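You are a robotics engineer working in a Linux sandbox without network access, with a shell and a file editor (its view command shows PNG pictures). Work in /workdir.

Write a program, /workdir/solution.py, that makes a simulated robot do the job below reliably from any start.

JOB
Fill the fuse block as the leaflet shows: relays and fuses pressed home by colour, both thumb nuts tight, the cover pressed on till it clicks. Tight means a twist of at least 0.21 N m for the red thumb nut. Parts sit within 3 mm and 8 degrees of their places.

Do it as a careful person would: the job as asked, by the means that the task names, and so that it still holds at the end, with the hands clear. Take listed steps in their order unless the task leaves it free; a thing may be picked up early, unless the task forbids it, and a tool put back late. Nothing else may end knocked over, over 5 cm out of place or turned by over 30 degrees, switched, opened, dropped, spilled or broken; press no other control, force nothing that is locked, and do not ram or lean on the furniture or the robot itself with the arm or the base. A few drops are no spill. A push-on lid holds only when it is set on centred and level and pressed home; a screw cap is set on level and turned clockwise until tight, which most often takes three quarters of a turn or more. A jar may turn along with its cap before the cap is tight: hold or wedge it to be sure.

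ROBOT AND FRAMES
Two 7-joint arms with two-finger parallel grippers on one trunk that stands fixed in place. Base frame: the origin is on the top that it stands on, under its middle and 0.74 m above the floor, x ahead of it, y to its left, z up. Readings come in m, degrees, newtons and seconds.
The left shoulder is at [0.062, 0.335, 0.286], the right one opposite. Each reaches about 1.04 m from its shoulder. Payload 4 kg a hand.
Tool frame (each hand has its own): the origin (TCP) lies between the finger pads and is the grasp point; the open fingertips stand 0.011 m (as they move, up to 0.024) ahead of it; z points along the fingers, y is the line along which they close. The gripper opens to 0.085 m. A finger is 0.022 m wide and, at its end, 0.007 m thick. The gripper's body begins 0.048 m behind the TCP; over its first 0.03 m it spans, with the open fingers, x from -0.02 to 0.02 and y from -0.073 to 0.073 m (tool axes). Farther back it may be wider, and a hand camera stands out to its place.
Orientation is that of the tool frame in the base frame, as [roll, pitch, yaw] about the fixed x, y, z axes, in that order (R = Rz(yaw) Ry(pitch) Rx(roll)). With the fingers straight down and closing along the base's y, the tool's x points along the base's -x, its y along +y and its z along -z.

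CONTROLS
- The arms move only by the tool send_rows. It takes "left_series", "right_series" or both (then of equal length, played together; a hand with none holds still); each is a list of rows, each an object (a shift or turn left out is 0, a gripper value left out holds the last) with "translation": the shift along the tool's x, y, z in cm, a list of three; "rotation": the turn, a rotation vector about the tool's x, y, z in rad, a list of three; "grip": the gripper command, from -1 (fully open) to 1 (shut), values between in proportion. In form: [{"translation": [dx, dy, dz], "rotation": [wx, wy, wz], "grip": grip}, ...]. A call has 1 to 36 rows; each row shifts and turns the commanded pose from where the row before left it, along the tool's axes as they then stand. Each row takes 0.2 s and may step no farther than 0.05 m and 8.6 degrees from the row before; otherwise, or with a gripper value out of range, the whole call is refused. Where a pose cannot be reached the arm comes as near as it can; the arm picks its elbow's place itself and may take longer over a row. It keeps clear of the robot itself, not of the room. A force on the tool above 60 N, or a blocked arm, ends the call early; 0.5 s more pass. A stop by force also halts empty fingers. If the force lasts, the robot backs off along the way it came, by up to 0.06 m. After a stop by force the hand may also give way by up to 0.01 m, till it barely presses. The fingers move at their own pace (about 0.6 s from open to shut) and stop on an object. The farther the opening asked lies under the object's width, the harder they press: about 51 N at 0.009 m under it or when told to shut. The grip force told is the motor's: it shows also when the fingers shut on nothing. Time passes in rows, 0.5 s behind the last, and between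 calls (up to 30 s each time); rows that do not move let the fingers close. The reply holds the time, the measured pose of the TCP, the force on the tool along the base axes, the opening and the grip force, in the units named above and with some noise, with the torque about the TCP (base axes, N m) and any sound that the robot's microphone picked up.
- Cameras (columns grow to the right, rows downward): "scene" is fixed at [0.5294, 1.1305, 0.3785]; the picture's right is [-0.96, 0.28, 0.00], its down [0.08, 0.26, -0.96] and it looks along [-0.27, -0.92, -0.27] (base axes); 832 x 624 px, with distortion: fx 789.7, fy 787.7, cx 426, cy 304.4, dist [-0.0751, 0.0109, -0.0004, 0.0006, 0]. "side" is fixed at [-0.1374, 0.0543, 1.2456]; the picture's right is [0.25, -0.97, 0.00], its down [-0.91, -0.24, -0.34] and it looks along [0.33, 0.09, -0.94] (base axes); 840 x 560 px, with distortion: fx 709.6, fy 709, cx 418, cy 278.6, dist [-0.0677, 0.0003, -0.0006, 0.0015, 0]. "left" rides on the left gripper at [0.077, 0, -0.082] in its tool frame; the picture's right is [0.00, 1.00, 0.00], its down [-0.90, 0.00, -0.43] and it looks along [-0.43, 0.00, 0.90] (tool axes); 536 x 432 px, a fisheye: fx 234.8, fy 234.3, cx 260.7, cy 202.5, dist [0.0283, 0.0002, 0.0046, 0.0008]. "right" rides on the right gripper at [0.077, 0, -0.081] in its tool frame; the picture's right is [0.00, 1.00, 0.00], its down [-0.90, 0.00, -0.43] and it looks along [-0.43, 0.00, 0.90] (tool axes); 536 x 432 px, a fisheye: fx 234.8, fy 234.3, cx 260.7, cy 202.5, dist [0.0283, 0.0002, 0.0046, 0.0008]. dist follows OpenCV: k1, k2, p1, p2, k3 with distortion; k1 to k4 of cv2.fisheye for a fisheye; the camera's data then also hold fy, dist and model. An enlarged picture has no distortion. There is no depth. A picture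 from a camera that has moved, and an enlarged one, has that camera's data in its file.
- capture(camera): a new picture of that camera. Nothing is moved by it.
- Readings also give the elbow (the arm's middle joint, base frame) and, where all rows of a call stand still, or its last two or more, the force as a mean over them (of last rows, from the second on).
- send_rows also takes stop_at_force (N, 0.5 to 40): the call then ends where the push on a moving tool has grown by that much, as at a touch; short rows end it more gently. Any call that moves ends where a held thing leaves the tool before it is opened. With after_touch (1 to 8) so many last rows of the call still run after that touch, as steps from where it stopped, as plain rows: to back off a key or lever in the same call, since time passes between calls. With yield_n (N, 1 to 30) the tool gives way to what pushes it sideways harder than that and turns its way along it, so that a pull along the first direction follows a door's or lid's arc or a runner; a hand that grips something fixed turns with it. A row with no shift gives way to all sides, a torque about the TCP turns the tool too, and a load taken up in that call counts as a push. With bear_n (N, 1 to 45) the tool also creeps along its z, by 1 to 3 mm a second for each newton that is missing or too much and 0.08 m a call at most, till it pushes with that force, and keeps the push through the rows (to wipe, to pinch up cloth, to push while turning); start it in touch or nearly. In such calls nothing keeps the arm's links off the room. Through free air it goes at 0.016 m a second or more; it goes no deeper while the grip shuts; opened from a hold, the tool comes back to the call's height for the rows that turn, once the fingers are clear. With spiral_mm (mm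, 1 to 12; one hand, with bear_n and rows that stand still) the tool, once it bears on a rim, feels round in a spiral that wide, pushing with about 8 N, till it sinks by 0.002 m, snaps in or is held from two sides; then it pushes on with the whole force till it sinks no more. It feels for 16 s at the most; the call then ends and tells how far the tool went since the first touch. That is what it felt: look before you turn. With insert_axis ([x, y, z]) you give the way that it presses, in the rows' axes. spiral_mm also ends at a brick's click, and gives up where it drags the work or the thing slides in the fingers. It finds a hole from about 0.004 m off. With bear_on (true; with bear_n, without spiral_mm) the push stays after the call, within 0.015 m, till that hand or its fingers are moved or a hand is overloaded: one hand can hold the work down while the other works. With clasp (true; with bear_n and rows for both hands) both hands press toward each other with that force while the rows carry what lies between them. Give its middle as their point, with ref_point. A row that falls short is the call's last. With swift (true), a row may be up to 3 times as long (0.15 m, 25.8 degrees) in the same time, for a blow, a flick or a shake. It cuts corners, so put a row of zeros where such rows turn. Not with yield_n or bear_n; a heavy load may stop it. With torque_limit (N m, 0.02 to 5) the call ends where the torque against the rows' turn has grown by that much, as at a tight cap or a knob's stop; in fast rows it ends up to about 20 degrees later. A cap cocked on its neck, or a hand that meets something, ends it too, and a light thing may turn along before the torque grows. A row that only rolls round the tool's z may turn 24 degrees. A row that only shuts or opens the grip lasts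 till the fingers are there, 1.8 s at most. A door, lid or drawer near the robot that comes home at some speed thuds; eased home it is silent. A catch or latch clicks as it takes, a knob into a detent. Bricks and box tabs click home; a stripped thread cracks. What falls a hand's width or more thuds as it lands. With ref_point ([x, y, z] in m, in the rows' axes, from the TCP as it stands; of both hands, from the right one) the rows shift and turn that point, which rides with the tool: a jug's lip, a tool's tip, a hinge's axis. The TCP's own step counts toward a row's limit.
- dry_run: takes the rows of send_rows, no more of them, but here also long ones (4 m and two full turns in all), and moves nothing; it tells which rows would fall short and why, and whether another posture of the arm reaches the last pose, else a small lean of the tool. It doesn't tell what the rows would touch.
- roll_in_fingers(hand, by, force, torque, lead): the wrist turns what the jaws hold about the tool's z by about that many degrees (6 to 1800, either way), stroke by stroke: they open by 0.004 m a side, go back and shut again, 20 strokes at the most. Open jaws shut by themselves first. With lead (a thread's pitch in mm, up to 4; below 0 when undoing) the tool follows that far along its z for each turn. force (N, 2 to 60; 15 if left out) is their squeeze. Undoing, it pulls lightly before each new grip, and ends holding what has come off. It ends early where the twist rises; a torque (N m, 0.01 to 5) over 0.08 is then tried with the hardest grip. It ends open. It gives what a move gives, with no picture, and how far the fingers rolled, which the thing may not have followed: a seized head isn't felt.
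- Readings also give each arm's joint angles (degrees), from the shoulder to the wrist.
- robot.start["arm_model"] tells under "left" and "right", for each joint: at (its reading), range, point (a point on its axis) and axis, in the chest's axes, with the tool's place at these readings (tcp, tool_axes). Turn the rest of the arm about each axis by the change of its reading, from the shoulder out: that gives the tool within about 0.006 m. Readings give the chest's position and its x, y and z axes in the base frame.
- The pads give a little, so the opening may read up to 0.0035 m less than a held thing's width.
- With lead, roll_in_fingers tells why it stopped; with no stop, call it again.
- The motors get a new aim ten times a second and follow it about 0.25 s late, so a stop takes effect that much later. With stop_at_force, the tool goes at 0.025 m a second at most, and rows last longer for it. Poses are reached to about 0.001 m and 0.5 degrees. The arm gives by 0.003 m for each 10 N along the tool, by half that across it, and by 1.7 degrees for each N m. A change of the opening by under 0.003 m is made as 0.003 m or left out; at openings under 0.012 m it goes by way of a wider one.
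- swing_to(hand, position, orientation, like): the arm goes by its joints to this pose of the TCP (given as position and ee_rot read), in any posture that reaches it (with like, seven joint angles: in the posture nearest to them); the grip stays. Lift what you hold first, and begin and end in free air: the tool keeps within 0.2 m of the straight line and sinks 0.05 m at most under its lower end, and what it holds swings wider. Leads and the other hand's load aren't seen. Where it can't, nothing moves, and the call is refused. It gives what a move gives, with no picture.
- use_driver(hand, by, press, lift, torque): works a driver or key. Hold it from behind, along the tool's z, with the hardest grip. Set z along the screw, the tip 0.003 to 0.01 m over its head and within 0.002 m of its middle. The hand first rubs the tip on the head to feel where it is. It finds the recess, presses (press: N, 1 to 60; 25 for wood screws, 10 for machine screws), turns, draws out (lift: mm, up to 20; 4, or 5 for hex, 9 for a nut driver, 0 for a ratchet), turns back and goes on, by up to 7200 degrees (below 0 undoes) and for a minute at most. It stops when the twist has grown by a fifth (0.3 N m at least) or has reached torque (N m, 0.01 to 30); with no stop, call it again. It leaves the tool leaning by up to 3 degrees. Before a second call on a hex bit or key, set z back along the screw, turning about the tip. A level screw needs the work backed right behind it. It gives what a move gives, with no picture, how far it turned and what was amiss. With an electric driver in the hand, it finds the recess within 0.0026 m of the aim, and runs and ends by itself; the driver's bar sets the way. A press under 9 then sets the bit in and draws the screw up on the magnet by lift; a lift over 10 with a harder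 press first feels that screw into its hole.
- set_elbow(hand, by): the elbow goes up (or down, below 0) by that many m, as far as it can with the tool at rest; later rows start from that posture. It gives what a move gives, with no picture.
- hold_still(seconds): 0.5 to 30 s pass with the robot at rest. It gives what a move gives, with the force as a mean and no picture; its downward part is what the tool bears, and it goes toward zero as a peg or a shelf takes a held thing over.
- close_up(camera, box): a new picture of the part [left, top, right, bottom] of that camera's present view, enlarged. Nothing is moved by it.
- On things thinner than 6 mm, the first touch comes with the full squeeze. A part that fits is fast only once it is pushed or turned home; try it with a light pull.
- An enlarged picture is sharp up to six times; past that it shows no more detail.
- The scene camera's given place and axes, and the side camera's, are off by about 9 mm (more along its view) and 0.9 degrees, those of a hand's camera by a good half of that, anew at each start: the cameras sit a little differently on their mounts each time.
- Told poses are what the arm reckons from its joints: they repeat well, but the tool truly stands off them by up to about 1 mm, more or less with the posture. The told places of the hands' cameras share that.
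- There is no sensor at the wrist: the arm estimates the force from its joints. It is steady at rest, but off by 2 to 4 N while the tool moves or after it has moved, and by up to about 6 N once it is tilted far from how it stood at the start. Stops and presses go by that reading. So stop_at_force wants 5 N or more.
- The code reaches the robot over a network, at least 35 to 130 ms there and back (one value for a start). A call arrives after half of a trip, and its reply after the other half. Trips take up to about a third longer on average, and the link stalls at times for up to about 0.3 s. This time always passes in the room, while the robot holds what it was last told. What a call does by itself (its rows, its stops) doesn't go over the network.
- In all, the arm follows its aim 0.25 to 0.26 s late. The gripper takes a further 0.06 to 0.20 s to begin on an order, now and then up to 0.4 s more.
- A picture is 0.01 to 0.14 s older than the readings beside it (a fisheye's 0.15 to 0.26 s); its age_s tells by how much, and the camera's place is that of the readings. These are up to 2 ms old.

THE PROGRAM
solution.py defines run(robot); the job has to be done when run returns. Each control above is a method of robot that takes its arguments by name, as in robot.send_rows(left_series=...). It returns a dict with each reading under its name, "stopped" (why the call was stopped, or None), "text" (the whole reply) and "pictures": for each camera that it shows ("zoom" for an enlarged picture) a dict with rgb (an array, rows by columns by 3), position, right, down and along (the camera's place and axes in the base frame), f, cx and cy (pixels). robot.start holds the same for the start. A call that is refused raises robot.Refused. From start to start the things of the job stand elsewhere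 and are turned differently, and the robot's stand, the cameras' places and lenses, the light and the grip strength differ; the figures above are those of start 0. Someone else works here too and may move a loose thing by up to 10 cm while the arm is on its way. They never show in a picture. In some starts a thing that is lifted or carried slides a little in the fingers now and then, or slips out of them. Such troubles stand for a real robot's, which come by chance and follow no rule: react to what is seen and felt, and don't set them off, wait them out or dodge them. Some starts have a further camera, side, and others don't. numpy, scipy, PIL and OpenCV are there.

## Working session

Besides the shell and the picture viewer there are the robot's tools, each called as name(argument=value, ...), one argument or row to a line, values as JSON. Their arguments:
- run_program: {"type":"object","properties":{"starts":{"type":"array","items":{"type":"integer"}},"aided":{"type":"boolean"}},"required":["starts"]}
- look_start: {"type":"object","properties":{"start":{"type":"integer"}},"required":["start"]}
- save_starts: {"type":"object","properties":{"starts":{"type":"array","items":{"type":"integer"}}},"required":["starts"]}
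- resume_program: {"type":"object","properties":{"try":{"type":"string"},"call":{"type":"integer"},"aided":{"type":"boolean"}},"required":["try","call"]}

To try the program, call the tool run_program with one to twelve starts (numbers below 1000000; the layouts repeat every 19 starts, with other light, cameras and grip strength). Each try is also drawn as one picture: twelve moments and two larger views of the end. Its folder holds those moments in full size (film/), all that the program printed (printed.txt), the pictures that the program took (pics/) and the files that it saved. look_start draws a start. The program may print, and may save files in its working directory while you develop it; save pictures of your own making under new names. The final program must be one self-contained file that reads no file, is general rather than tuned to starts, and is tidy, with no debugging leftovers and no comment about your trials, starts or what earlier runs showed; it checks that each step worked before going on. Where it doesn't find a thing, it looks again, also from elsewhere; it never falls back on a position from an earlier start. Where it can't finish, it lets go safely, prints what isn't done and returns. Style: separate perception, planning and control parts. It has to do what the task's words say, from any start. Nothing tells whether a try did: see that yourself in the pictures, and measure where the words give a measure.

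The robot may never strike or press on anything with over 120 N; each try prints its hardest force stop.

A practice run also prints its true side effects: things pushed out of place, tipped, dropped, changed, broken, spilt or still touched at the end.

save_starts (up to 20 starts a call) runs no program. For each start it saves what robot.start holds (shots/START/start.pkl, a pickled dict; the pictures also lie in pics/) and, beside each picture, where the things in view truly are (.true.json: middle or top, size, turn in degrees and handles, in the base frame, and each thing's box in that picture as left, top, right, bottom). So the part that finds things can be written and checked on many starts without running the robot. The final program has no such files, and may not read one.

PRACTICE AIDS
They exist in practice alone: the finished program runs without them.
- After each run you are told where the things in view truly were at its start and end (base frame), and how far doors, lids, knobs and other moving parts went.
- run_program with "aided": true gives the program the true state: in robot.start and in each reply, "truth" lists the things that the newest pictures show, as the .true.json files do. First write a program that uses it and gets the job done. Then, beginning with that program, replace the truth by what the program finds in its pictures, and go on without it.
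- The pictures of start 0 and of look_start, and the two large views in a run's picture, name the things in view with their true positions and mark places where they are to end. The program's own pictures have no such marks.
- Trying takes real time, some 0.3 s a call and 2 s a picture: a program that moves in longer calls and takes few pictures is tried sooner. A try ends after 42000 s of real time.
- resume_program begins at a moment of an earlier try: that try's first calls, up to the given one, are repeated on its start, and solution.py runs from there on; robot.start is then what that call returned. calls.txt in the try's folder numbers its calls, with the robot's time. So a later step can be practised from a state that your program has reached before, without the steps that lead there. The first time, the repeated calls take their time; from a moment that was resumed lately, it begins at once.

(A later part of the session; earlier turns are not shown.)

```bash
cd /workdir && cat src/38_parts.py src/39_scene.py
```

```text
# ======================================================================================
# Perception: the small parts
# ======================================================================================

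# For each colour: its range of hues and its least saturation.
HUES = {'red': (-15, 13, 0.3), 'orange': (13, 33, 0.4), 'beige': (33, 45, 0.18), 'yellow': (45, 66, 0.33),
        'green': (108, 149, 0.36), 'teal': (149, 180, 0.33), 'blue': (200, 245, 0.25)}
NEUTRAL = ('black', 'grey')
GOOD_MATCH = 0.72   # the quality below which other ways to lie are tried


class Palette:
    """Where a close view shows each colour."""

    def __init__(self, view):
        per_mm = view.scale(view.on_level(view.size / 2, 0.02)) * MM
        self.view, self.per_mm = view, per_mm
        self.image = cv2.GaussianBlur(view.colours, (0, 0), max(0.8, 0.35 * per_mm))
        hue, saturation, self.value = np.moveaxis(cv2.cvtColor(self.image, cv2.COLOR_RGB2HSV), -1, 0)
        bench = self.value[greenness(self.image) > 0.06]
        self.bench_value = (np.median(bench) if len(bench) > 0.1 * self.value.size
                            else np.percentile(self.value, 75) / 1.7)
        self.masks = {name: ((hue - low) % 360 < high - low) & (saturation > least) & (self.value > 55)
                      for name, (low, high, least) in HUES.items()}
        self.masks['beige'] &= self.value > 0.95 * self.bench_value
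        for name, mask in self.masks.items():
            solid = cv2.morphologyEx(np.uint8(mask), cv2.MORPH_OPEN, round_kernel(0.3 * per_mm))
            self.masks[name] = cv2.morphologyEx(solid, cv2.MORPH_CLOSE, round_kernel(1.5 * per_mm)) > 0
        self.masks.update(dict.fromkeys(NEUTRAL, saturation * self.value < 0.1 * self.value + 5))
        self.plain = cv2.morphologyEx(self.image, cv2.MORPH_OPEN, round_kernel(2.6 * per_mm))    # without lettering

    def blob_centre(self, colour, taken):
        """The middle of the thickest spot of a colour, or None."""
        mask = np.uint8(self.masks[colour] & ~taken)
        depth = cv2.distanceTransform(mask, cv2.DIST_L2, 3)
        if depth.max() < 1.7 * self.per_mm:
            return None
        peak = np.unravel_index(depth.argmax(), depth.shape)
        labels = cv2.connectedComponents(np.uint8(depth > 0.8 * self.per_mm))[1]
        pixels, centre = np.argwhere(labels == labels[peak]), np.array(peak)
        for _ in range(3):
            centre = pixels[np.linalg.norm(pixels - centre, axis=1) < 19 * self.per_mm].mean(0)
        return centre[::-1], labels == labels[peak]

    def plain_faces(self, taken):
        """The middles of colourless, even patches of about a relay's size."""
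        plain = cv2.GaussianBlur(np.log(self.plain + 30), (0, 0), 0.5 * self.per_mm)
        steps = cv2.morphologyEx(plain, cv2.MORPH_GRADIENT, round_kernel(0.7 * self.per_mm)).max(2)
        depth = cv2.distanceTransform(np.uint8((steps < 0.07) & self.masks['grey'] & ~taken), cv2.DIST_L2, 5)
        peaks = (depth == cv2.dilate(depth, round_kernel(9 * self.per_mm))) & (np.abs(depth / self.per_mm - 12) < 5.5)
        return cv2.connectedComponentsWithStats(cv2.dilate(np.uint8(peaks), round_kernel(3 * self.per_mm)))[3][1:]

    def silhouette(self, part):
        """A window round a part's body, and the masks of its inside and its surroundings there."""
        mask = np.uint8(self.view.cover(solids_of([part.body], 'body')))
        left, top, width, height = cv2.boundingRect(mask)
        margin = int(4 * self.per_mm)
        window = np.s_[max(top - margin, 0):top + height + margin, max(left - margin, 0):left + width + margin]
        inward, outward = (cv2.distanceTransform(m, cv2.DIST_L2, 3) / self.per_mm for m in (mask[window], 1 - mask[window]))
        return window, inward > 0.9, (outward > 1.2) & (outward < 3)

    def colour_of(self, part):
        """Which of its kind's colours a part has, lettering and sheen aside; or None."""
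        window, inside, _ = self.silhouette(part)
        pixels = self.image[window][inside]
        chroma = np.ptp(pixels, axis=1)
        hue, saturation, _ = cv2.cvtColor(pixels[chroma >= np.median(chroma)].mean(0)[None, None], cv2.COLOR_RGB2HSV)[0, 0]
        if saturation < 0.17:
            return NEUTRAL[int(self.lightness(part) > 0.8)] if part.kind is RELAY else None
        misses = {name: abs((hue - (low + high) / 2 + 180) % 360 - 180) - (high - low) / 2
                  for name, (low, high, least) in HUES.items() if name in part.kind.colours and saturation > least - 0.05}
        return min(misses, key=misses.get) if min(misses.values(), default=np.inf) < 8 else None

    def fill(self, part, ignored):
        """The share of a part's outline that has its colour, less that of the ground around it."""
        window, inside, around = self.silhouette(part)
        inside, plain = inside & ~ignored[window], self.plain[window]
        if not inside.any():
            return 0.0
        fitting = alike = self.masks[part.colour][window] & ~ignored[window]
        if part.colour in NEUTRAL:
            tone = np.percentile(plain[inside], 65, 0)
            fitting = fitting & (plain.max(2) < 1.25 * tone.max() + 10)
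            alike = fitting & (np.abs(plain - tone).max(2) < 0.04 * tone.max() + 2)
        return fitting[inside].mean() - alike[around].mean()

    def lightness(self, part):
        window, inside, _ = self.silhouette(part)
        return np.percentile(self.value[window][inside], 35) / self.bench_value


def stripe_turned(part, view):
    """A relay's pose, turned about its axis so that its stripe is where the view shows it; or None."""
    length, width, offset = RELAY_STRIPE
    spots = np.array([(x, offset + y, 25) for x in np.linspace(-0.45, 0.45, 15) * length
                      for y in (-0.2 * width, 0.2 * width)]) * MM
    if unit(view.eye - part.middle) @ part.pose[:3, 2] < 0.35:
        return None
    poses = [part.pose @ turn('z', angle) for angle in (0, 90, 180, 270)]
    whiteness = [np.percentile(pick_pixels(view.rgb, view.project(carry(pose, spots))).min(1), 25) for pose in poses]
    second, first = np.argsort(whiteness)[-2:]
    return poses[first] if whiteness[first] > whiteness[second] + 12 else None


class PartFinder:
    """Finds the parts that one close view shows, apart from those that are known already."""
    RESTING = (4, 4, 0.7, 2.5, 2.5, 10)     # how far a guess may be off, in mm and degrees
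    PROPPED = (5, 5, 6, 20, 20, 15)
    STANDING = (1.5, 1.5, 0.7, 2, 2, 3)

    def __init__(self, view, scene, known, kinds=LOOSE_KINDS):
        self.view, self.scene, self.kinds = view, scene, kinds
        self.palette = Palette(view)
        self.blockers = [(BLOCK, scene.block), (TRAY, scene.tray), *(part.body for part in known)]
        self.covers = [part for part in known if part.kind is COVER]
        small = [part.body for part in known if part.kind is not COVER]
        self.taken = (view.cover(solids_of(small + view.hands + [(STUDS, scene.block)]), 1.2 * self.palette.per_mm)
                      | view.cover(solids_of(scene.fixtures), -6 * self.palette.per_mm))

    def search(self, thorough=False):
        found = [part for kind, place in TRAY_PLACES if (part := self.standing_at(kind, self.scene.tray @ place))]
        for colour in HUES:
            tried = np.zeros_like(self.taken)
            for _ in range(8):
                spot = self.palette.blob_centre(colour, self.taken | tried)
                if spot is None:
                    break
                part = self.explain(spot[0], colour, 0.5)
                if part:
                    found.append(part)
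                else:
                    tried |= cv2.dilate(np.uint8(spot[1]), round_kernel(self.palette.per_mm)) > 0
        dull = [(TRUNK, UPRIGHT), *(part.body for part in self.covers)] + [(BLOCK, self.scene.block)] * (not thorough)
        tray = self.view.cover(solids_of([(TRAY, self.scene.tray)]))
        pale = tray & (self.palette.plain.max(2) > 0.87 * np.median(self.palette.value[tray])) if tray.any() else tray
        for pixel in self.palette.plain_faces(self.taken | pale | self.view.cover(solids_of(dull))):
            part = None if self.taken[int(pixel[1]), int(pixel[0])] else self.explain(pixel, 'grey', 1.0)
            if part:
                found.append(part)
        return found

    def standing_at(self, kind, pose):
        """The part that stands in one of the tray's places, or None."""
        pixels = self.view.project(carry(pose, kind.shape.body_corners))
        if kind not in self.kinds or not self.view.holds(pixels, 4).all():
            return None
        pose = fit_pose(kind.shape, pose, [self.view], self.STANDING, self.blockers, reaches=(2, 1.5, 1, 0.6))
        match = agreement(kind.shape, pose, [self.view], self.blockers)
        part = Part(kind, None, pose, match.quality, [self.view])
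        window, inside, _ = self.palette.silhouette(part)
        if match.quality < 0.5 or match.in_sight < 0.5 or self.taken[window][inside].mean() > 0.5:
            return None
        part.colour = self.palette.colour_of(part)
        return self.accept(part) if part.colour and (kind is not RELAY or stripe_turned(part, self.view) is not None) else None

    def ground(self, pixel, above):
        """The height of what a thing lies on, if a point that far above it is seen at the pixel."""
        tops = [(COVER.shape.solids[1], cover.pose) for cover in self.covers]
        for solid, pose in (*tops, (BLOCK.solids[0], self.scene.block), (TRAY.solids[0], self.scene.tray)):
            top = solid.rings[1]
            x, y, _ = carry(invert(pose), self.view.on_level(pixel, top[0, 2] + above))
            if top[0, 0] < x < top[2, 0] and top[0, 1] < y < top[2, 1]:
                return top[0, 2]
        return 0.0

    def guesses(self, pixel, colour, share):
        """Each way to lie of each kind of that colour, slid onto the picture's edges."""
        for kind in self.kinds:
            for attitude in kind.attitudes if colour in kind.colours else ():
                heights = carry(attitude, kind.shape.body_corners)[:, 2]
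                above = heights.min() + share * np.ptp(heights)
                ground = self.ground(pixel, above)
                x, y, _ = self.view.on_level(pixel, ground + above)
                sunk = [(TRAY, self.scene.tray)] if lowest([(kind.shape, attitude)]) < -MM else []
                if not sunk or abs(ground - TRAY_TOP) < MM:
                    pose, gain = slide_onto_edges(kind.shape, shift(x, y, ground) @ attitude, self.view, 5 * MM, sunk)
                    yield gain, Part(kind, colour, pose)

    def explain(self, pixel, colour, share):
        """The part that best explains a spot which lies at that share of its height, or None."""
        guesses = [part for gain, part in sorted(self.guesses(pixel, colour, share), key=lambda g: -g[0]) if gain > 0]
        guesses = [part for part in guesses[:40] if self.palette.fill(part, self.taken) > 0.35]
        groups = {}
        for part in guesses:
            groups.setdefault((part.kind, round(part.pose[2, 2])), []).append(part)
        shortlist = [part for (_, up), group in groups.items() for part in group[:1 if up else 3]]
        results = [self.judge(part, self.RESTING) for part in shortlist]
        if results and max(results, key=lambda r: r[0])[1].quality < GOOD_MATCH:
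            results += [self.judge(part, self.PROPPED, 0.85) for part in shortlist]
        results = [(score, part) for score, part in results if score > 0]
        return self.accept(max(results, key=lambda r: r[0])[1]) if results else None

    def accept(self, part):
        if part.colour in NEUTRAL:
            part.colour = NEUTRAL[int(self.palette.lightness(part) > 0.8)]
        if part.kind is RELAY and part.pose[2, 2] > 0.7:
            part.pose = first_of(stripe_turned(part, self.view), part.pose)
        self.taken |= self.view.cover(solids_of([part.body]), 1.2 * self.palette.per_mm)
        self.blockers.append(part.body)
        return part

    def judge(self, guess, spread, trust=1.0):
        shape, views = guess.kind.shape, [self.view]
        pose = fit_pose(shape, guess.pose, views, spread, self.blockers, reaches=(2, 1.5, 1, 0.6))
        match = agreement(shape, pose, views, self.blockers)
        part = Part(guess.kind, guess.colour, pose, match.quality, views)
        fill = self.palette.fill(part, self.taken)
        whole = self.view.holds(self.view.project(carry(pose, shape.body_corners))).all()
        like_block = part.colour in NEUTRAL and room([part.body], self.blockers[:1]) < 10 * MM
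        sound = (whole and match.quality > 0.58 + 0.12 * like_block and match.in_sight > 0.5 and fill > 0.6
                 and room([part.body], self.blockers[2:]) > -2 * MM and not sunk_into(shape, pose, self.scene.block))
        if pose[2, 2] < -0.7 and part.kind is not NUT or abs(pose[2, 0]) > 0.7 and part.kind in (MAXI, BLADE):
            trust *= 0.6    # it would hardly come to rest like that
        return trust * match.gain * fill * sound, part


def first_of(*poses):
    return next(pose for pose in poses if pose is not None)


def settled(part, eye, within=4):
    """A part's pose, levelled by up to some degrees and moved along the line of sight onto the top
    that it rests on; None if there is no such top."""
    pose, shape = part.pose, part.kind.shape
    axis = np.abs(pose[2, :3]).argmax()
    level = Rotation.align_vectors([UP], [pose[:3, axis] * np.sign(pose[2, axis])])[0]
    if level.magnitude() < np.radians(within):
        pose = frame(part.middle) @ frame(axes=level.as_matrix()) @ frame(-part.middle) @ pose
    low, body_low = (carry(pose, corners)[:, 2].min() for corners in (shape.corners, shape.body_corners))
    gaps = [low, low - TRAY_TOP, *(body_low - place[2, 3] for kind, place in TRAY_PLACES if kind is part.kind)]
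    gap, sight = min(gaps, key=abs), eye - part.middle
    if abs(gap) > 3 * MM:
        return None
    return frame(-gap * sight / sight[2]) @ pose


def refit(part, view, scene, closely=False):
    """Match a loose part with a new view. Tells whether it is still there; None if the view can't tell."""
    shape, blockers = part.kind.shape, scene.bodies(without=part)
    if Outline(shape, part.pose, view, [*blockers, *view.hands]).in_sight < 0.6:
        return None

    def fitted(start):
        pose = fit_pose(shape, start, [view], (2, 2, 0.3, 2.5, 2.5, 6), blockers)
        resting = settled(replace(part, pose=pose), view.eye)
        if resting is None:
            return fit_pose(shape, pose, [*part.views[-2:], view], PartFinder.PROPPED, blockers)
        return fit_pose(shape, resting, [view], (1, 1, 0.1, 0.6, 0.6, 3), blockers, reaches=(1, 0.7, 0.5))

    starts = [part.pose]
    if closely:
        away, level = unit((part.middle - view.eye) * [1, 1, 0]), first_of(settled(part, view.eye, 25), part.pose)
        starts += [frame(away * nudge * MM) @ level for nudge in (0, 2.5, -2.5)]
    pose, quality = best_of(shape, [fitted(start) for start in starts], [view], blockers)
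    if closely and quality < GOOD_MATCH and part.kind is not COVER:
        others = [other for other in (*scene.loose, *scene.fitted.values()) if other is not part]
        rival = PartFinder(view, scene, others, [part.kind]).explain(view.project(part.middle), part.colour, 0.5)
        if rival and rival.quality > quality + 0.05:
            pose, quality, part.views = rival.pose, rival.quality, []
    if quality < 0.55 or sunk_into(shape, pose, scene.block):
        return False
    part.pose, part.quality, part.views = pose, quality, [*part.views[-2:], view]
    return True


def sunk_into(shape, pose, block):
    """Whether a part's body would lie inside the bench or the block."""
    corners = carry(pose, shape.body_corners)
    return min(corners[:, 2].min(), BLOCK.distances(carry(invert(block), corners)).min()) < -3 * MM


def fit_held(part, tool, views):
    """The pose of a part between the pads of a hand at a pose, as some views show it, and its quality.

    One view cannot tell how far the part has slid along the line of sight.
    """
    shape, axes, doubt = part.kind.shape, tool[:3, :3], 1 if len(views) == 1 else 3
    sight = unit((part.middle - views[0].eye) @ axes * [1, 0, 1])
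    across = np.cross(sight, [0, 1, 0])
    pivot = frame(part.middle, axes)
    for nudges, angles in (((0, 2, -2), (0,)), ((0, 3, -3, 6, -6), (0, 15, -15))):
        starts = [pivot @ frame((a * across + b * sight) * MM) @ turn('y', angle) @ invert(pivot) @ part.pose
                  for a, b, angle in itertools.product(nudges, nudges[:1 if len(views) == 1 else 3], angles)]
        poses = [fit_pose(shape, start, views, (doubt, 0.7, doubt, 1, 4 * doubt, 1), axes=axes) for start in starts]
        pose, quality = best_of(shape, poses, views)
        if quality > 0.7:
            break
    return pose, quality


def between_pads(part):
    """A held part's pose in the tool's frame, squared up and centred as the shut jaws force it."""
    axes = part.pose[:3, :3]
    if part.kind is NUT:
        facing = np.array([0.0, 1.0, 0.0]) - axes[1, 2] * axes[:, 2]
    else:
        index = np.abs(axes[1]).argmax()
        facing = axes[:, index] * np.sign(axes[1, index])
    square = Rotation.align_vectors([[0, 1, 0]], [facing])[0].as_matrix()
    middle = carry(part.pose, np.mean(part.kind.shape.bounds, 0))
    return frame(middle * [1, 0, 1], square) @ frame(-middle) @ part.pose
# ======================================================================================
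# Perception: what is known to be where
# ======================================================================================

@dataclass
class Scene:
    fixtures: list                                  # the robot's own feet, the leaflet and clutter
    block: np.ndarray = None
    tray: np.ndarray = None
    loose: list = field(default_factory=list)       # the cover too
    fitted: dict = field(default_factory=dict)      # parts by their seats
    bench: Overhead = None

    def bodies(self, without=None, loose=True):
        large = [(shape, pose) for shape, pose in ((BLOCK, self.block), (TRAY, self.tray)) if pose is not None]
        parts = [*self.fitted.values(), *(self.loose if loose else ())]
        return self.fixtures + large + [part.body for part in parts if part is not without]

    def loose_for(self, seat):
        return [part for part in self.loose if part.kind is seat.kind and part.colour == seat.colour]

    def lacking(self):
        """The kinds and colours of which fewer parts are known than the empty seats need."""
        needed = Counter((seat.kind, seat.colour) for seat in SEATS if seat not in self.fitted)
        return needed - Counter((part.kind, part.colour) for part in self.loose)

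    def is_wedged(self, part):
        """Whether a part stands on its pins in the tray where this has no place for them."""
        local = invert(self.tray) @ part.pose
        return (part.kind in SOCKETS and local[2, 2] > 0.9 and TRAY.distances(carry(local, part.kind.shape.corners)).min() < 2 * MM
                and all(np.linalg.norm((place - local)[:2, 3]) > 5 * MM for _, place in TRAY_PLACES))

    def free_spots(self, radius):
        """Places on the bare bench with room around a thing of that radius, the most central first."""
        space = self.bench.clearances(self.bodies(), bench_edge=True)
        cells = np.argwhere(space[::12, ::12] > radius + 25 * MM) * 12
        spots = self.bench.place(cells)
        return spots[np.argsort(np.linalg.norm(spots - [0.3, 0], axis=1) - np.minimum(space[tuple(cells.T)], radius + 0.05))]
```

```bash
cd /workdir && cat src/70_survey.py src/80_job.py
```

```text
# ======================================================================================
# Control: moving about and looking
# ======================================================================================

class Mover:
    """Takes the arms to their stances, and the idle one out of the way."""

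    def __init__(self, arms, scene):
        self.arms, self.router = arms, Router(scene)

    def go(self, goal, alone=True):
        """Swing to a stance; the other arm makes way where it has to, unless it has to stay."""
        if goal is None:
            raise Setback('a pose is out of reach')
        if goal.travel < 0.5 or self.travel(goal, 5 if alone else 40):
            return
        for making_way in ([goal.arm.partner], [goal.arm, goal.arm.partner]) if alone else ():
            for arm in making_way:
                self.park(arm)
            if self.travel(goal, 40):
                return
        goal.arm.barred.append(goal.joints)
        raise Setback(f'the {goal.arm.side} arm finds no free way')

    def travel(self, goal, detours):
        """Tells whether the arm got to its goal, by one of the first so many ways."""
        for refusals in range(1 + detours // 15):
            route = next(itertools.islice(self.router.routes(goal, detours), refusals, None), None)
            if route is None:
                break
            with contextlib.suppress(Refusal):
                for leg in route:
                    goal.arm.swing(leg)
                return True
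        return False

    def park(self, arm):
        if arm.home.travel > 10:
            self.travel(arm.home, 40)

    def look(self, target, distance, width, arms=None, cost=None):
        """A close view of the target by one of the arms whose hands are empty."""
        arms = arms or [arm for arm in self.arms if not arm.load]
        for option in itertools.islice(self.router.viewpoints(arms, target, distance, cost), 4):
            try:
                self.go(option)
            except Setback:
                continue
            option.arm.settle()
            return option.arm.close_view(target, width)
        raise Setback(f'no camera gets a view of {np.round(target, 2)}')


class Surveyor:
    """Keeps the scene up to date by looking."""
    TILE = 0.19
    UNSEEN = (Shape([box(900, 2200, 0, 230, 600)], 50), UPRIGHT)    # all that may stand on the bench

    def __init__(self, arms, scene, mover):
        self.arms, self.scene, self.mover = arms, scene, mover
        self.feet = list(scene.fixtures)
        self.distances = itertools.cycle((0.35, 0.42, 0.3))
        self.wide_views = {}    # each arm's newest ones
        self.in_doubt = False   # whether the tray may have been moved

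    def begin(self):
        """Find the block, how each camera sits on its hand, and then all else."""
        scene = self.scene
        scene.fixtures, scene.loose = [*self.feet, self.UNSEEN], []
        views = self.overview()
        for block, _ in spot_block(views):
            self.map_out(views, block)
            if self.calibrate():
                self.map_out(views, scene.block)
                self.find_tray(views)
                self.find_cover(views)
                small_parts_known = lambda: all(kind is COVER for kind, _ in scene.lacking())
                return self.search(between(scene.tray, scene.block, 0.25)[:3, 3], small_parts_known)
        raise Setback('the fuse block is not to be seen')

    def overview(self):
        """Wide views of the whole bench, each time from a little elsewhere."""
        ahead = next(self.distances)
        for arm in self.arms[::-1]:
            self.wide_views[arm] = own = []
            for side in (0.6, 0.36, 0.12):
                self.mover.go(stance(arm, downward([ahead, side * arm.outward, 0.42], 0)))
                arm.settle()
                own.append(arm.wide_view())
            arm.gains = white_balance(own)
            for view in own:
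                view.gains = arm.gains
        return [view for own in self.wide_views.values() for view in own]

    def map_out(self, views, block):
        """Place the bench and the large things on it, given where the block is."""
        scene = self.scene
        scene.bench, scene.fixtures, scene.block, scene.tray = Overhead(views, 0.0), list(self.feet), block, None
        scene.tray = spot_tray(views, scene.bodies())[0][0]
        scene.fixtures.append((LEAFLET, spot_leaflet(views, scene.bodies())[0][0]))
        scene.fixtures += [(WALL, spot_wall(scene.bench)), *spot_clutter(views, scene.bodies())]

    def calibrate(self):
        """Learn from the block's slots just where it is and how the cameras sit; tells whether they were there."""
        cameras = list(itertools.takewhile(bool, map(self.sight_slots, self.arms)))
        poses = len(cameras) == len(self.arms) and calibrate(cameras, self.scene.block)
        if poses:
            for arm, (mount, block) in zip(self.arms, poses):
                arm.mount, arm.block = mount, block
                for view in self.wide_views[arm]:
                    view.camera = view.tool @ mount
            self.scene.block = between(*(arm.block for arm in self.arms), 0.5)
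        return bool(poses)

    def sight_slots(self, arm):
        """Four views of the block from different sides, with their slots; None if these are not there."""
        sightings, tools = [], []
        for along in itertools.cycle((-0.06, 0.035)):
            target = carry(self.scene.block, [along, -0.045, SLOT_LEVEL])
            view = self.mover.look(target, 0.21, 0.25, [arm], unlike(tools))
            slots, pixels = match_slots(view, self.scene.block, 60 * MM, 7)
            tools.append(view.tool)
            if len(slots) >= 18:
                sightings.append((view, slots, pixels))
            if len(sightings) == 4:
                return sightings
            if len(tools) - len(sightings) > 2:
                return None

    def locate(self, shape, pose, width):
        """A large thing's pose from a close look at where it seems to be, and that view; or no pose."""
        view = self.mover.look(carry(pose, shape.middle), 0.3, width)
        pose = fit_pose(shape, pose, [view], (10, 10, 0.3, 0.2, 0.2, 5), reaches=(10, 6, 3, 2, 1))
        return pose if agreement(shape, pose, [view]).quality > 0.55 else None, view

    def find_tray(self, views):
        self.scene.tray, last = None, self.scene.tray
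        candidates = spot_tray(views, self.scene.bodies(loose=False))
        for self.scene.tray, _ in candidates:
            pose, view = self.locate(TRAY, self.scene.tray, 0.33)
            if pose is not None:
                self.scene.tray = pose
                return self.take_in(view)
        self.scene.tray = candidates[0][0]

    def find_cover(self, views):
        self.scene.loose = [part for part in self.scene.loose if part.kind is not COVER]
        for guess, _ in spot_cover(views, self.scene.bodies(loose=False)):
            pose, view = self.locate(COVER.shape, guess, 0.36)
            if pose is not None:
                return self.scene.loose.append(Part(COVER, 'black', pose, 1.0, [view]))

    def check_tray(self):
        """Look whether the tray still stands where it did; if not, find it and its parts anew."""
        last = self.scene.tray
        pose, _ = self.locate(TRAY, last, 0.33)
        if pose is None or gap_between(pose, last)[0] > 4 * MM:
            self.scene.loose = [part for part in self.scene.loose if room([part.body], [(TRAY, last)]) > 2 * MM]
            self.find_tray(self.overview())

    def find(self, seat, near):
        """Tells whether a part for the seat is known, if need be after looking for one."""
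        if self.in_doubt or not self.scene.loose_for(seat):
            self.in_doubt = False
            self.check_tray()
        if seat.kind is not COVER:
            self.search(near, lambda: self.scene.loose_for(seat))
        elif not self.scene.loose_for(seat):
            self.find_cover(self.overview())
        return bool(self.scene.loose_for(seat))

    def look_again(self, part):
        """Check on a loose part from another side than it was last seen from."""
        cost = unlike([view.tool for view in part.views])
        self.take_in(self.mover.look(part.middle, 0.2, max(0.15, 3 * part.kind.shape.radius), cost=cost), part)

    def take_in(self, view, wanted=None, thorough=False):
        """Drop the parts that a close view shows to be gone, and add the new ones in it."""
        scene = self.scene
        scene.loose = [part for part in scene.loose if refit(part, view, scene, part is wanted) is not False]
        if wanted in scene.loose and wanted.kind is not COVER and Palette(view).colour_of(wanted) not in (None, wanted.colour):
            scene.loose.remove(wanted)
        scene.loose += PartFinder(view, scene, [*scene.loose, *scene.fitted.values()]).search(thorough)

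    def search(self, centre, enough):
        """Look the bench over, outwards from a point and in ever wider rounds, until enough is found."""
        looked = []
        for radius, offset in itertools.product((0.42, 0.8), (0, 0.5)):
            grid = centre[:2] + self.TILE * (np.argwhere(np.ones((9, 9))) - 4 + offset)
            tiles = [tile for tile in np.maximum(grid[grid[:, 0] > -0.07], [0.08, -np.inf])
                     if np.linalg.norm(tile - centre[:2]) < radius and self.scene.bench.near(tile) and tuple(tile) not in looked]
            last = centre[:2]
            while tiles and not enough():
                last = tiles.pop(np.argmin([np.linalg.norm(tile - last) + np.linalg.norm(tile - centre[:2]) for tile in tiles]))
                looked.append(tuple(last))
                with contextlib.suppress(Setback):
                    self.take_in(self.mover.look(np.r_[last, 0.01], 0.35, 0.26), thorough=offset > 0)


def unlike(tools):
    """A cost for views with the hand turned as it was before."""
    return lambda pose, sight: sum(12 * max(0, 1 - gap_between(pose, tool)[1] / 80) for tool in tools)
# ======================================================================================
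# The job
# ======================================================================================

POOR_DATA = (ArithmeticError, LookupError, ValueError, cv2.error)   # what a picture that shows too little may lead to


class Job:
    """Fills the seats in the leaflet's order, trying each again after a setback."""
    ATTEMPTS = 6

    def __init__(self, robot):
        self.link = Link(robot)
        self.arms = left, right = Arm(self.link, 'left'), Arm(self.link, 'right')
        left.partner, right.partner = right, left
        self.scene = Scene([(TRUNK, UPRIGHT), *((ARM_BASE, shift(*arm.chain.shoulder[:2])) for arm in self.arms)])
        self.mover, self.planner = Mover(self.arms, self.scene), Planner(self.arms, self.scene)
        self.surveyor = Surveyor(self.arms, self.scene, self.mover)
        self.handler = Handler(self.scene, self.planner, self.mover, self.surveyor)
        self.fitter = Fitter(self.scene, self.planner, self.mover, self.handler)

    def do(self):
        if self.persist('survey', self.surveyor.begin):
            for _, step in itertools.groupby(SEATS, key=lambda seat: seat.kind):
                for seat in filter(self.is_due, list(step) * 2):
                    self.persist(str(seat), functools.partial(self.fill, seat))
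                    self.persist(str(seat), functools.partial(self.empty_hands, seat))
        self.persist('hands', self.clear_hands)
        undone = [str(seat) for seat in SEATS if seat not in self.scene.fitted]
        print('Not done: ' + ', '.join(undone) if undone else 'The fuse block is filled and covered.')

    def is_due(self, seat):
        return seat not in self.scene.fitted and all(other in self.scene.fitted for other in beneath(seat))

    def persist(self, label, step):
        """Tells whether a step worked out in one of its attempts."""
        for _ in range(self.ATTEMPTS):
            try:
                step()
                return True
            except (Setback, *POOR_DATA) as setback:
                note('TRACE', _tb.format_exc() if not isinstance(setback, Setback) else '')
                print(f'{label}: {setback}')
                self.surveyor.in_doubt = True
        return False

    def fill(self, seat):
        trouble_spot = self.link.busy.pose[:3, 3]
        self.empty_hands(seat)
        if self.surveyor.find(seat, trouble_spot):
            self.fitter.fit(self.handler.fetch(seat), seat)
        else:
            print(f'{seat}: no such part is to be seen')

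    def empty_hands(self, seat):
        for arm in self.arms:
            if arm.holding:
                self.handler.set_down(arm, seat)
            arm.load = None

    def clear_hands(self):
        for arm in self.arms:
            self.mover.go(arm.home)


def beneath(seat):
    """The seats that have to be filled before a seat can be."""
    return [other for other in SEATS[:SEATS.index(seat)] if seat.kind is COVER or seat.kind is NUT and other.kind is MAIN]


def run(robot):
    Job(robot).do()
```

```bash
cd /workdir && cat src/72_handling.py src/74_fitting.py
```

```text
# ======================================================================================
# Control: taking parts up, passing them on and setting them down
# ======================================================================================

TOUCH = 14      # the force at which a careful approach stops
DRAGGING = 8    # the force with which a fingertip presses on a part that it drags
STEADYING = 40  # and on the tray, to hold it down
PULLING = 19    # the force with which a wedged part is drawn out


class Handler:
    """Brings a part into a hand, in a grip with which it can be fitted."""

    def __init__(self, scene, planner, mover, surveyor):
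        self.scene, self.planner, self.mover, self.surveyor = scene, planner, mover, surveyor

    def fetch(self, seat):
        """Returns the arm that then holds the part for a seat."""
        for _ in range(4):
            pick = self.approach(seat)
            if pick.purpose == 'drag':
                self.drag(pick)
                continue
            self.take_up(pick)
            if pick.purpose == 'fit':
                return pick.arm
            if pick.purpose == 'pass':
                self.hand_over(pick.arm, seat)
                return pick.arm.partner
            self.set_down(pick.arm, seat)
        raise Setback('the part does not come to lie where it can be gripped')

    def approach(self, seat):
        """Hover over a part for the seat until a close look agrees with the plan."""
        for _ in range(4):
            if not self.scene.loose_for(seat):
                raise Setback('the part has been lost from sight')
            pick = self.planner.pick_for(seat)
            if pick is None:
                self.surveyor.look_again(self.scene.loose_for(seat)[0])
                raise Setback('the fingers find no room at the part')
            arm, planned = pick.arm, pick.pose
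            arm.grip(pick.grip.opening)
            self.mover.go(stance(arm, pick.drawn_back(HOVER)))
            arm.settle()
            self.surveyor.take_in(close_look(arm, pick.part, 0.13), pick.part)
            if pick.part not in self.scene.loose:
                raise Setback(f'the {pick.part} is no longer where it was')
            pick = self.planner.adjusted(pick, planned)
            if pick and is_near(pick.pose, planned):
                return pick
        raise Setback('the part does not lie as it seemed to')

    def drag(self, pick):
        """Press on a part with the shut fingers, draw it into the open and look where it has come to."""
        arm, (way, _) = pick.arm, self.planner.drag_way(pick, self.planner.drag_ways(pick.part))
        if way is None:
            raise Setback(f'there is no way to drag the {pick.part} clear')
        with arm.reaching_in(pick.way_out):
            arm.slide(pick.drawn_back(12 * MM), 0.02)
            arm.slide(pick.pose, 4 * MM, rest=1, stop_at_force=TOUCH)
            pressing = arm.chain.sag(arm.joints, -DRAGGING * UP) @ shift(z=-0.5 * MM) @ pick.pose
            arm.follow([pressing] * 2 + straight(pressing, frame(way) @ pressing, 4 * MM))
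        pick.part.pose, pick.part.views = frame(way) @ pick.part.pose, []
        arm.grip(0.04)
        self.surveyor.take_in(close_look(arm, pick.part, 0.13), pick.part)

    def take_up(self, pick):
        arm, part, planned = pick.arm, pick.part, pick.pose
        with arm.reaching_in(pick.way_out):
            arm.slide(pick.drawn_back(25 * MM), 0.02, rest=2)
            if refit(part, close_look(arm, part, 0.06), self.scene, closely=True) is False:
                self.scene.loose.remove(part)
                raise Setback(f'the {part} is no longer where it was')
            pick = self.planner.adjusted(pick, planned) or pick
            if not is_near(pick.pose, planned):
                raise Setback(f'the {part} does not lie as it seemed to')
            self.scene.loose.remove(part)
            self.close_in(arm, pick.drawn_back(12 * MM), part, pick.grip)
            if self.scene.is_wedged(part):
                self.pull_free(pick)
        check_hold(arm)

    def pull_free(self, pick):
        """Ease a gripped part out of the tray with a steady pull; let go if it does not come."""
        arm = pick.arm
        try:
            with self.holding_tray(pick):
                start, joints = arm.aim, arm.joints
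                for _ in range(120):
                    arm.push_down(start, joints, -PULLING)
                    note('   pull', (arm.pose - start)[:3, 3] / MM, arm.read('force'), arm.opening, arm.partner.read('force'))
                    check_hold(arm)
                    if (arm.pose - start)[2, 3] > pick.part.kind.engage + 5 * MM:
                        break
                arm.slide(pick.drawn_back(30 * MM), 4 * MM, rest=2)
        except Setback:
            arm.follow(straight(arm.aim, pick.drawn_back(5 * MM), 3 * MM), stop_at_force=TOUCH)
            arm.let_go(pick.grip.opening)
            raise

    @contextlib.contextmanager
    def holding_tray(self, pick):
        """Meanwhile the other hand holds the tray down beside a pick."""
        arm, (pose, _) = pick.arm.partner, self.planner.steadying(pick)
        if pose is None:
            raise Setback('the other hand finds no room to hold the tray down')
        arm.grip(0)
        self.mover.go(stance(arm, backed(pose, HOVER)), alone=False)
        with arm.reaching_in(-pose[:3, 2]):
            arm.slide(backed(pose, 12 * MM), 0.02)
            arm.slide(pose, 4 * MM, rest=1, stop_at_force=TOUCH)
            arm.push_down(pose, arm.joints, STEADYING)
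            yield

    @staticmethod
    def close_in(arm, standoff, part, grip):
        """Go from a pose just short of a part to a grip on it, and shut the jaws."""
        arm.slide(standoff, 7 * MM)
        arm.slide(part.pose @ grip.pose, 4 * MM, rest=1, stop_at_force=TOUCH)
        arm.grip(0)
        note('shut', arm.side, 'w %.1f for %.1f' % (arm.opening / MM, grip.width / MM))
        if abs(arm.opening - grip.width) > 2.5 * MM:
            arm.grip(max(grip.opening, arm.opening + 4 * MM))
            raise Setback(f'the {arm.side} hand did not get hold of the {part}')
        arm.load, arm.load_width = replace(part, pose=invert(arm.pose) @ part.pose, views=[]), grip.width
        arm.load.pose = between_pads(arm.load)

    def hand_over(self, giver, seat):
        taker, ways = giver.partner, self.planner.fitting_ways(seat)[giver.partner]
        for _ in range(3):
            offer, grip = self.planner.meeting(giver, giver.load_grip, ways)
            self.mover.go(stance(giver, offer @ giver.load_grip.pose))
            check_hold(giver)
            taker.grip(grip.opening)
            planned = giver.load_in_place.pose @ grip.pose
            self.mover.go(stance(taker, backed(planned, HOVER)), alone=False)
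            taker.settle()
            measure_load(giver, (giver, taker))
            with taker.reaching_in(-planned[:3, 2]):
                if self.take_over(giver, ways, planned):
                    return check_hold(taker)
        raise Setback('the hands do not come together')

    def take_over(self, giver, ways, planned):
        """Tells whether the other hand took the part from a hand, with its tool near a planned pose."""
        taker = giver.partner
        for last_look in (False, True):
            part, grip = giver.load_in_place, self.planner.taking(giver, ways, planned)
            if grip is None:
                return False
            if not last_look:
                taker.slide(backed(part.pose @ grip.pose, 25 * MM), 0.02, rest=2)
                measure_load(giver, (giver, taker))
        self.close_in(taker, backed(part.pose @ grip.pose, 10 * MM), part, grip)
        giver.let_go(giver.load_grip.opening)
        giver.withdraw(-giver.aim[:3, 2], HOVER)
        return True

    def inspect(self, arm):
        """Show the part in a hand to the other one's camera, to learn just how it lies in the fingers."""
        showing, looking = self.planner.showing(arm)
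        self.mover.go(stance(arm, showing))
        check_hold(arm)
        self.mover.go(stance(arm.partner, looking), alone=False)
        arm.partner.settle()
        measure_load(arm, (arm, arm.partner))

    def set_down(self, arm, seat):
        """Lay the part in a hand on the bare bench, and look how it has come to rest."""
        place = self.planner.resting_place(arm, seat)
        self.mover.go(stance(arm, place.drawn_back(HOVER)))
        check_hold(arm)
        with arm.reaching_in(place.way_out):
            arm.slide(place.drawn_back(15 * MM), 0.02)
            arm.follow(straight(arm.aim, place.pose, 3 * MM), stop_at_force=TOUCH)
            arm.let_go(place.grip.opening)
        self.scene.loose.append(place.part)
        self.surveyor.take_in(close_look(arm, place.part, 0.13), place.part)


def is_near(pose, planned):
    distance, angle = gap_between(pose, planned)
    return distance < 8 * MM and angle < 15


def check_hold(arm):
    if not arm.holding:
        raise Setback(f'the {arm.load} has slipped out of the {arm.side} hand')


def close_look(arm, part, width):
    """A view of a part's body, at least that wide."""
    return arm.close_view(part.middle, max(width, 2.6 * min(part.kind.shape.radius, 0.09)))


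def measure_load(arm, onlookers, width=0.06):
    """Look with the cameras of some arms how a part lies in a hand.

    Returns the last view, and whether the part still lay as it was thought to.
    """
    check_hold(arm)
    part = arm.load_in_place
    views = [close_look(onlooker, part, width) for onlooker in onlookers]
    pose, quality = fit_held(part, arm.pose, views)
    note('measure_load', arm.side, len(views), 'moved', (carry(invert(arm.pose), replace(part, pose=pose).middle) - arm.load.middle) / MM, 'ang %.1f q %.2f' % (gap_between(pose, part.pose)[1], quality))
    if quality < 0.5 and len(views) > 1:
        raise Setback(f'it is not to be seen how the {part} lies in the fingers')
    if part.kind is RELAY:
        pose = first_of(stripe_turned(replace(part, pose=pose), views[-1]), pose)
    moved = np.linalg.norm(carry(pose, part.kind.shape.middle) - part.middle)
    if quality > 0.5:
        arm.load.pose = invert(arm.pose) @ pose
    return views[-1], quality > 0.5 and moved < 1.6 * MM and gap_between(pose, part.pose)[1] < 5
# ======================================================================================
# Control: putting parts into their seats
# ======================================================================================

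NUT_TORQUE = 0.3    # N m; tight is 0.21
NUT_PITCH = 1.25    # mm
HOME = 3 * MM       # how far over its seat a part may seem to be when it is home
PUSHES = (12, 20, 27, 33, 39, 45, 51)   # N
FEELING_OFFSETS = [(0, 0), (1.7, 0), (-1.7, 0), (0, 1.7), (0, -1.7)]    # mm


class Fitter:
    """Sets the part in a hand into its seat, makes it fast and checks that it is."""

    def __init__(self, scene, planner, mover, handler):
        self.scene, self.planner, self.mover, self.handler = scene, planner, mover, handler

    def fit(self, arm, seat):
        misses = 0
        for _ in range(6):
            pose = self.hover(arm, seat)
            with arm.reaching_in(upward(arm.aim)):
                goal = self.line_up(arm, seat, pose)
                clicks = arm.link.clicks
                if goal is not None and (self.feel_in if seat.kind is BLADE else self.lower_in)(arm, goal):
                    part = replace(arm.load, pose=goal)
                    fast = self.make_fast(arm, clicks)
                    arm.let_go(arm.load_width + RELEASE)
                    break
            misses += goal is not None
            if misses == 3:
                self.planner.tried.append(tool_for(arm, goal, 0))
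                raise Setback(f'the {arm.load} does not go in')
            if seat.kind is not COVER:
                self.handler.inspect(arm)
        else:
            raise Setback(f'the {arm.load} does not stay put in the fingers')
        self.confirm(arm, seat, part, fast)

    def hover(self, arm, seat):
        """Carry the part over its seat; returns the pose on the block that it is to end in."""
        pose, _ = self.planner.seating(arm, seat, arm.load_grip)
        if pose is None:
            raise Setback(f'the {arm.side} arm cannot seat the {arm.load} as it is held')
        try:
            self.mover.go(stance(arm, tool_for(arm, arm.block @ pose, HOVER)))
        except Setback:
            self.planner.tried.append(tool_for(arm, arm.block @ pose, 0))
            raise
        check_hold(arm)
        return pose

    @staticmethod
    def line_up(arm, seat, pose):
        """See the part and its seat in one view. Returns the pose to end in; None if the part has slid."""
        goal = arm.block @ pose
        arm.slide(tool_for(arm, goal, seat.kind.engage + 12 * MM), 0.02, rest=2)
        view, unmoved = measure_load(arm, [arm], 0.11)
        block = local_block(view, arm.block, goal[:3, 3])
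        note('line_up', seat.label, arm.side, 'lean %.0f' % np.degrees(np.arccos(min(1, -arm.pose[2, 2]))), 'block', None if block is None else ((block - arm.block)[:3, 3] / MM).round(1))
        return first_of(block, arm.block) @ pose if unmoved else None

    @staticmethod
    def lower_in(arm, goal):
        """Lower a part into its seat, if need be feeling round for it. Tells whether it went in."""
        engage = arm.load.kind.engage
        arm.slide(tool_for(arm, goal, engage + 3 * MM), 4 * MM, rest=1, stop_at_force=TOUCH)
        for options in ({}, {'spiral_mm': 4}):
            arm.bear(10, 1.8, **options)
            check_hold(arm)
            note('lowered', ((arm.load_in_place.pose - goal)[:3, 3] / MM).round(1))
            if (arm.load_in_place.pose - goal)[2, 3] < engage - 2.5 * MM:
                return True
        return False

    @staticmethod
    def feel_in(arm, goal):
        """Try a short-pinned fuse at and around its seat: the contacts yield to a push, the socket's top does not."""
        engage, clicks = arm.load.kind.engage, arm.link.clicks
        for offset in FEELING_OFFSETS:
            place = goal @ shift(*np.array(offset) * MM)
            arm.slide(tool_for(arm, place, engage + 3 * MM), 4 * MM, rest=1, stop_at_force=TOUCH)
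            arm.follow([tool_for(arm, place, engage + 0.5 * MM)] * 2)
            sunk = arm.press((4, 12, 20))
            check_hold(arm)
            note('felt', offset, 'sunk %.1f' % (sunk / MM), ((arm.load_in_place.pose - goal)[:3, 3] / MM).round(1))
            if sunk > 0.9 * MM or arm.link.clicks > clicks:
                return True
            arm.follow([shift(z=4 * MM) @ arm.aim])
        return False

    @staticmethod
    def make_fast(arm, clicks):
        """Tighten a nut, or press a push fit home unless it has clicked by now. Tells whether it is fast."""
        if arm.load.kind is MAIN:
            return True
        if arm.load.kind is NUT:
            return any(arm.roll(1800, NUT_TORQUE, NUT_PITCH) for _ in range(6))
        if arm.link.clicks == clicks:
            arm.press(PUSHES)
        return arm.link.clicks > clicks

    def confirm(self, arm, seat, part, fast):
        """Look whether a part that has been let go is home; a push fit that is not gets pressed on its top."""
        seen = self.look_at(arm, part)
        if seen is not None and seat.kind not in (MAIN, NUT) and (not fast or (seen - part.pose)[2, 3] > HOME):
            self.press_top(arm, replace(part, pose=seen))
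            seen, fast = self.look_at(arm, part), True
        if seen is None:
            raise Setback(f'the {part} is not in its seat')
        if not fast or (seen - part.pose)[2, 3] > HOME:
            self.scene.loose.append(replace(part, pose=seen))
            raise Setback(f'the {part} is not home')
        self.scene.fitted[seat] = part

    def look_at(self, arm, part):
        """The pose in which a part stands in its seat, or None if it is not there."""
        shape, bodies, views = part.kind.shape, self.scene.bodies(), [close_look(arm, part, 0.08)]
        poses = [fit_pose(shape, shift(z=lift) @ part.pose, views, (0.5, 0.5, 2, 3, 3, 1), bodies)
                 for lift in np.arange(0, part.kind.engage, 2.5 * MM)]
        pose, quality = best_of(shape, poses, views, bodies)
        note('look_at', part, 'off', ((pose - part.pose)[:3, 3] / MM).round(1), 'ang %.1f q %.2f' % (gap_between(pose, part.pose)[1], quality))
        return pose if quality > 0.5 else None

    @staticmethod
    def press_top(arm, part):
        """Press on a part's top with the tips of the shut fingers."""
        top = carry(part.pose, [0, 0, part.kind.shape.high[2]])
        lower_end = np.clip(-arm.aim[2, 0] / 0.1, -1, 1) * (PAD_WIDTH / 2 - 2 * MM)
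        touching = frame(top, arm.aim[:3, :3]) @ shift(x=-lower_end, z=-tip_reach(0))
        arm.grip(0)
        with arm.reaching_in(upward(touching)):
            arm.slide(above(touching, 15 * MM), 0.02)
            arm.slide(above(touching, 2 * MM), 4 * MM, rest=1, stop_at_force=TOUCH)
            arm.follow([touching] * 2)
            arm.press((5, *PUSHES))
        arm.grip(part.kind.size[1] + 2 * RELEASE)
        arm.settle()


def tool_for(arm, goal, height):
    """The tool's pose with the part in the hand at some height over a goal."""
    return shift(z=height) @ goal @ invert(arm.load.pose)
```

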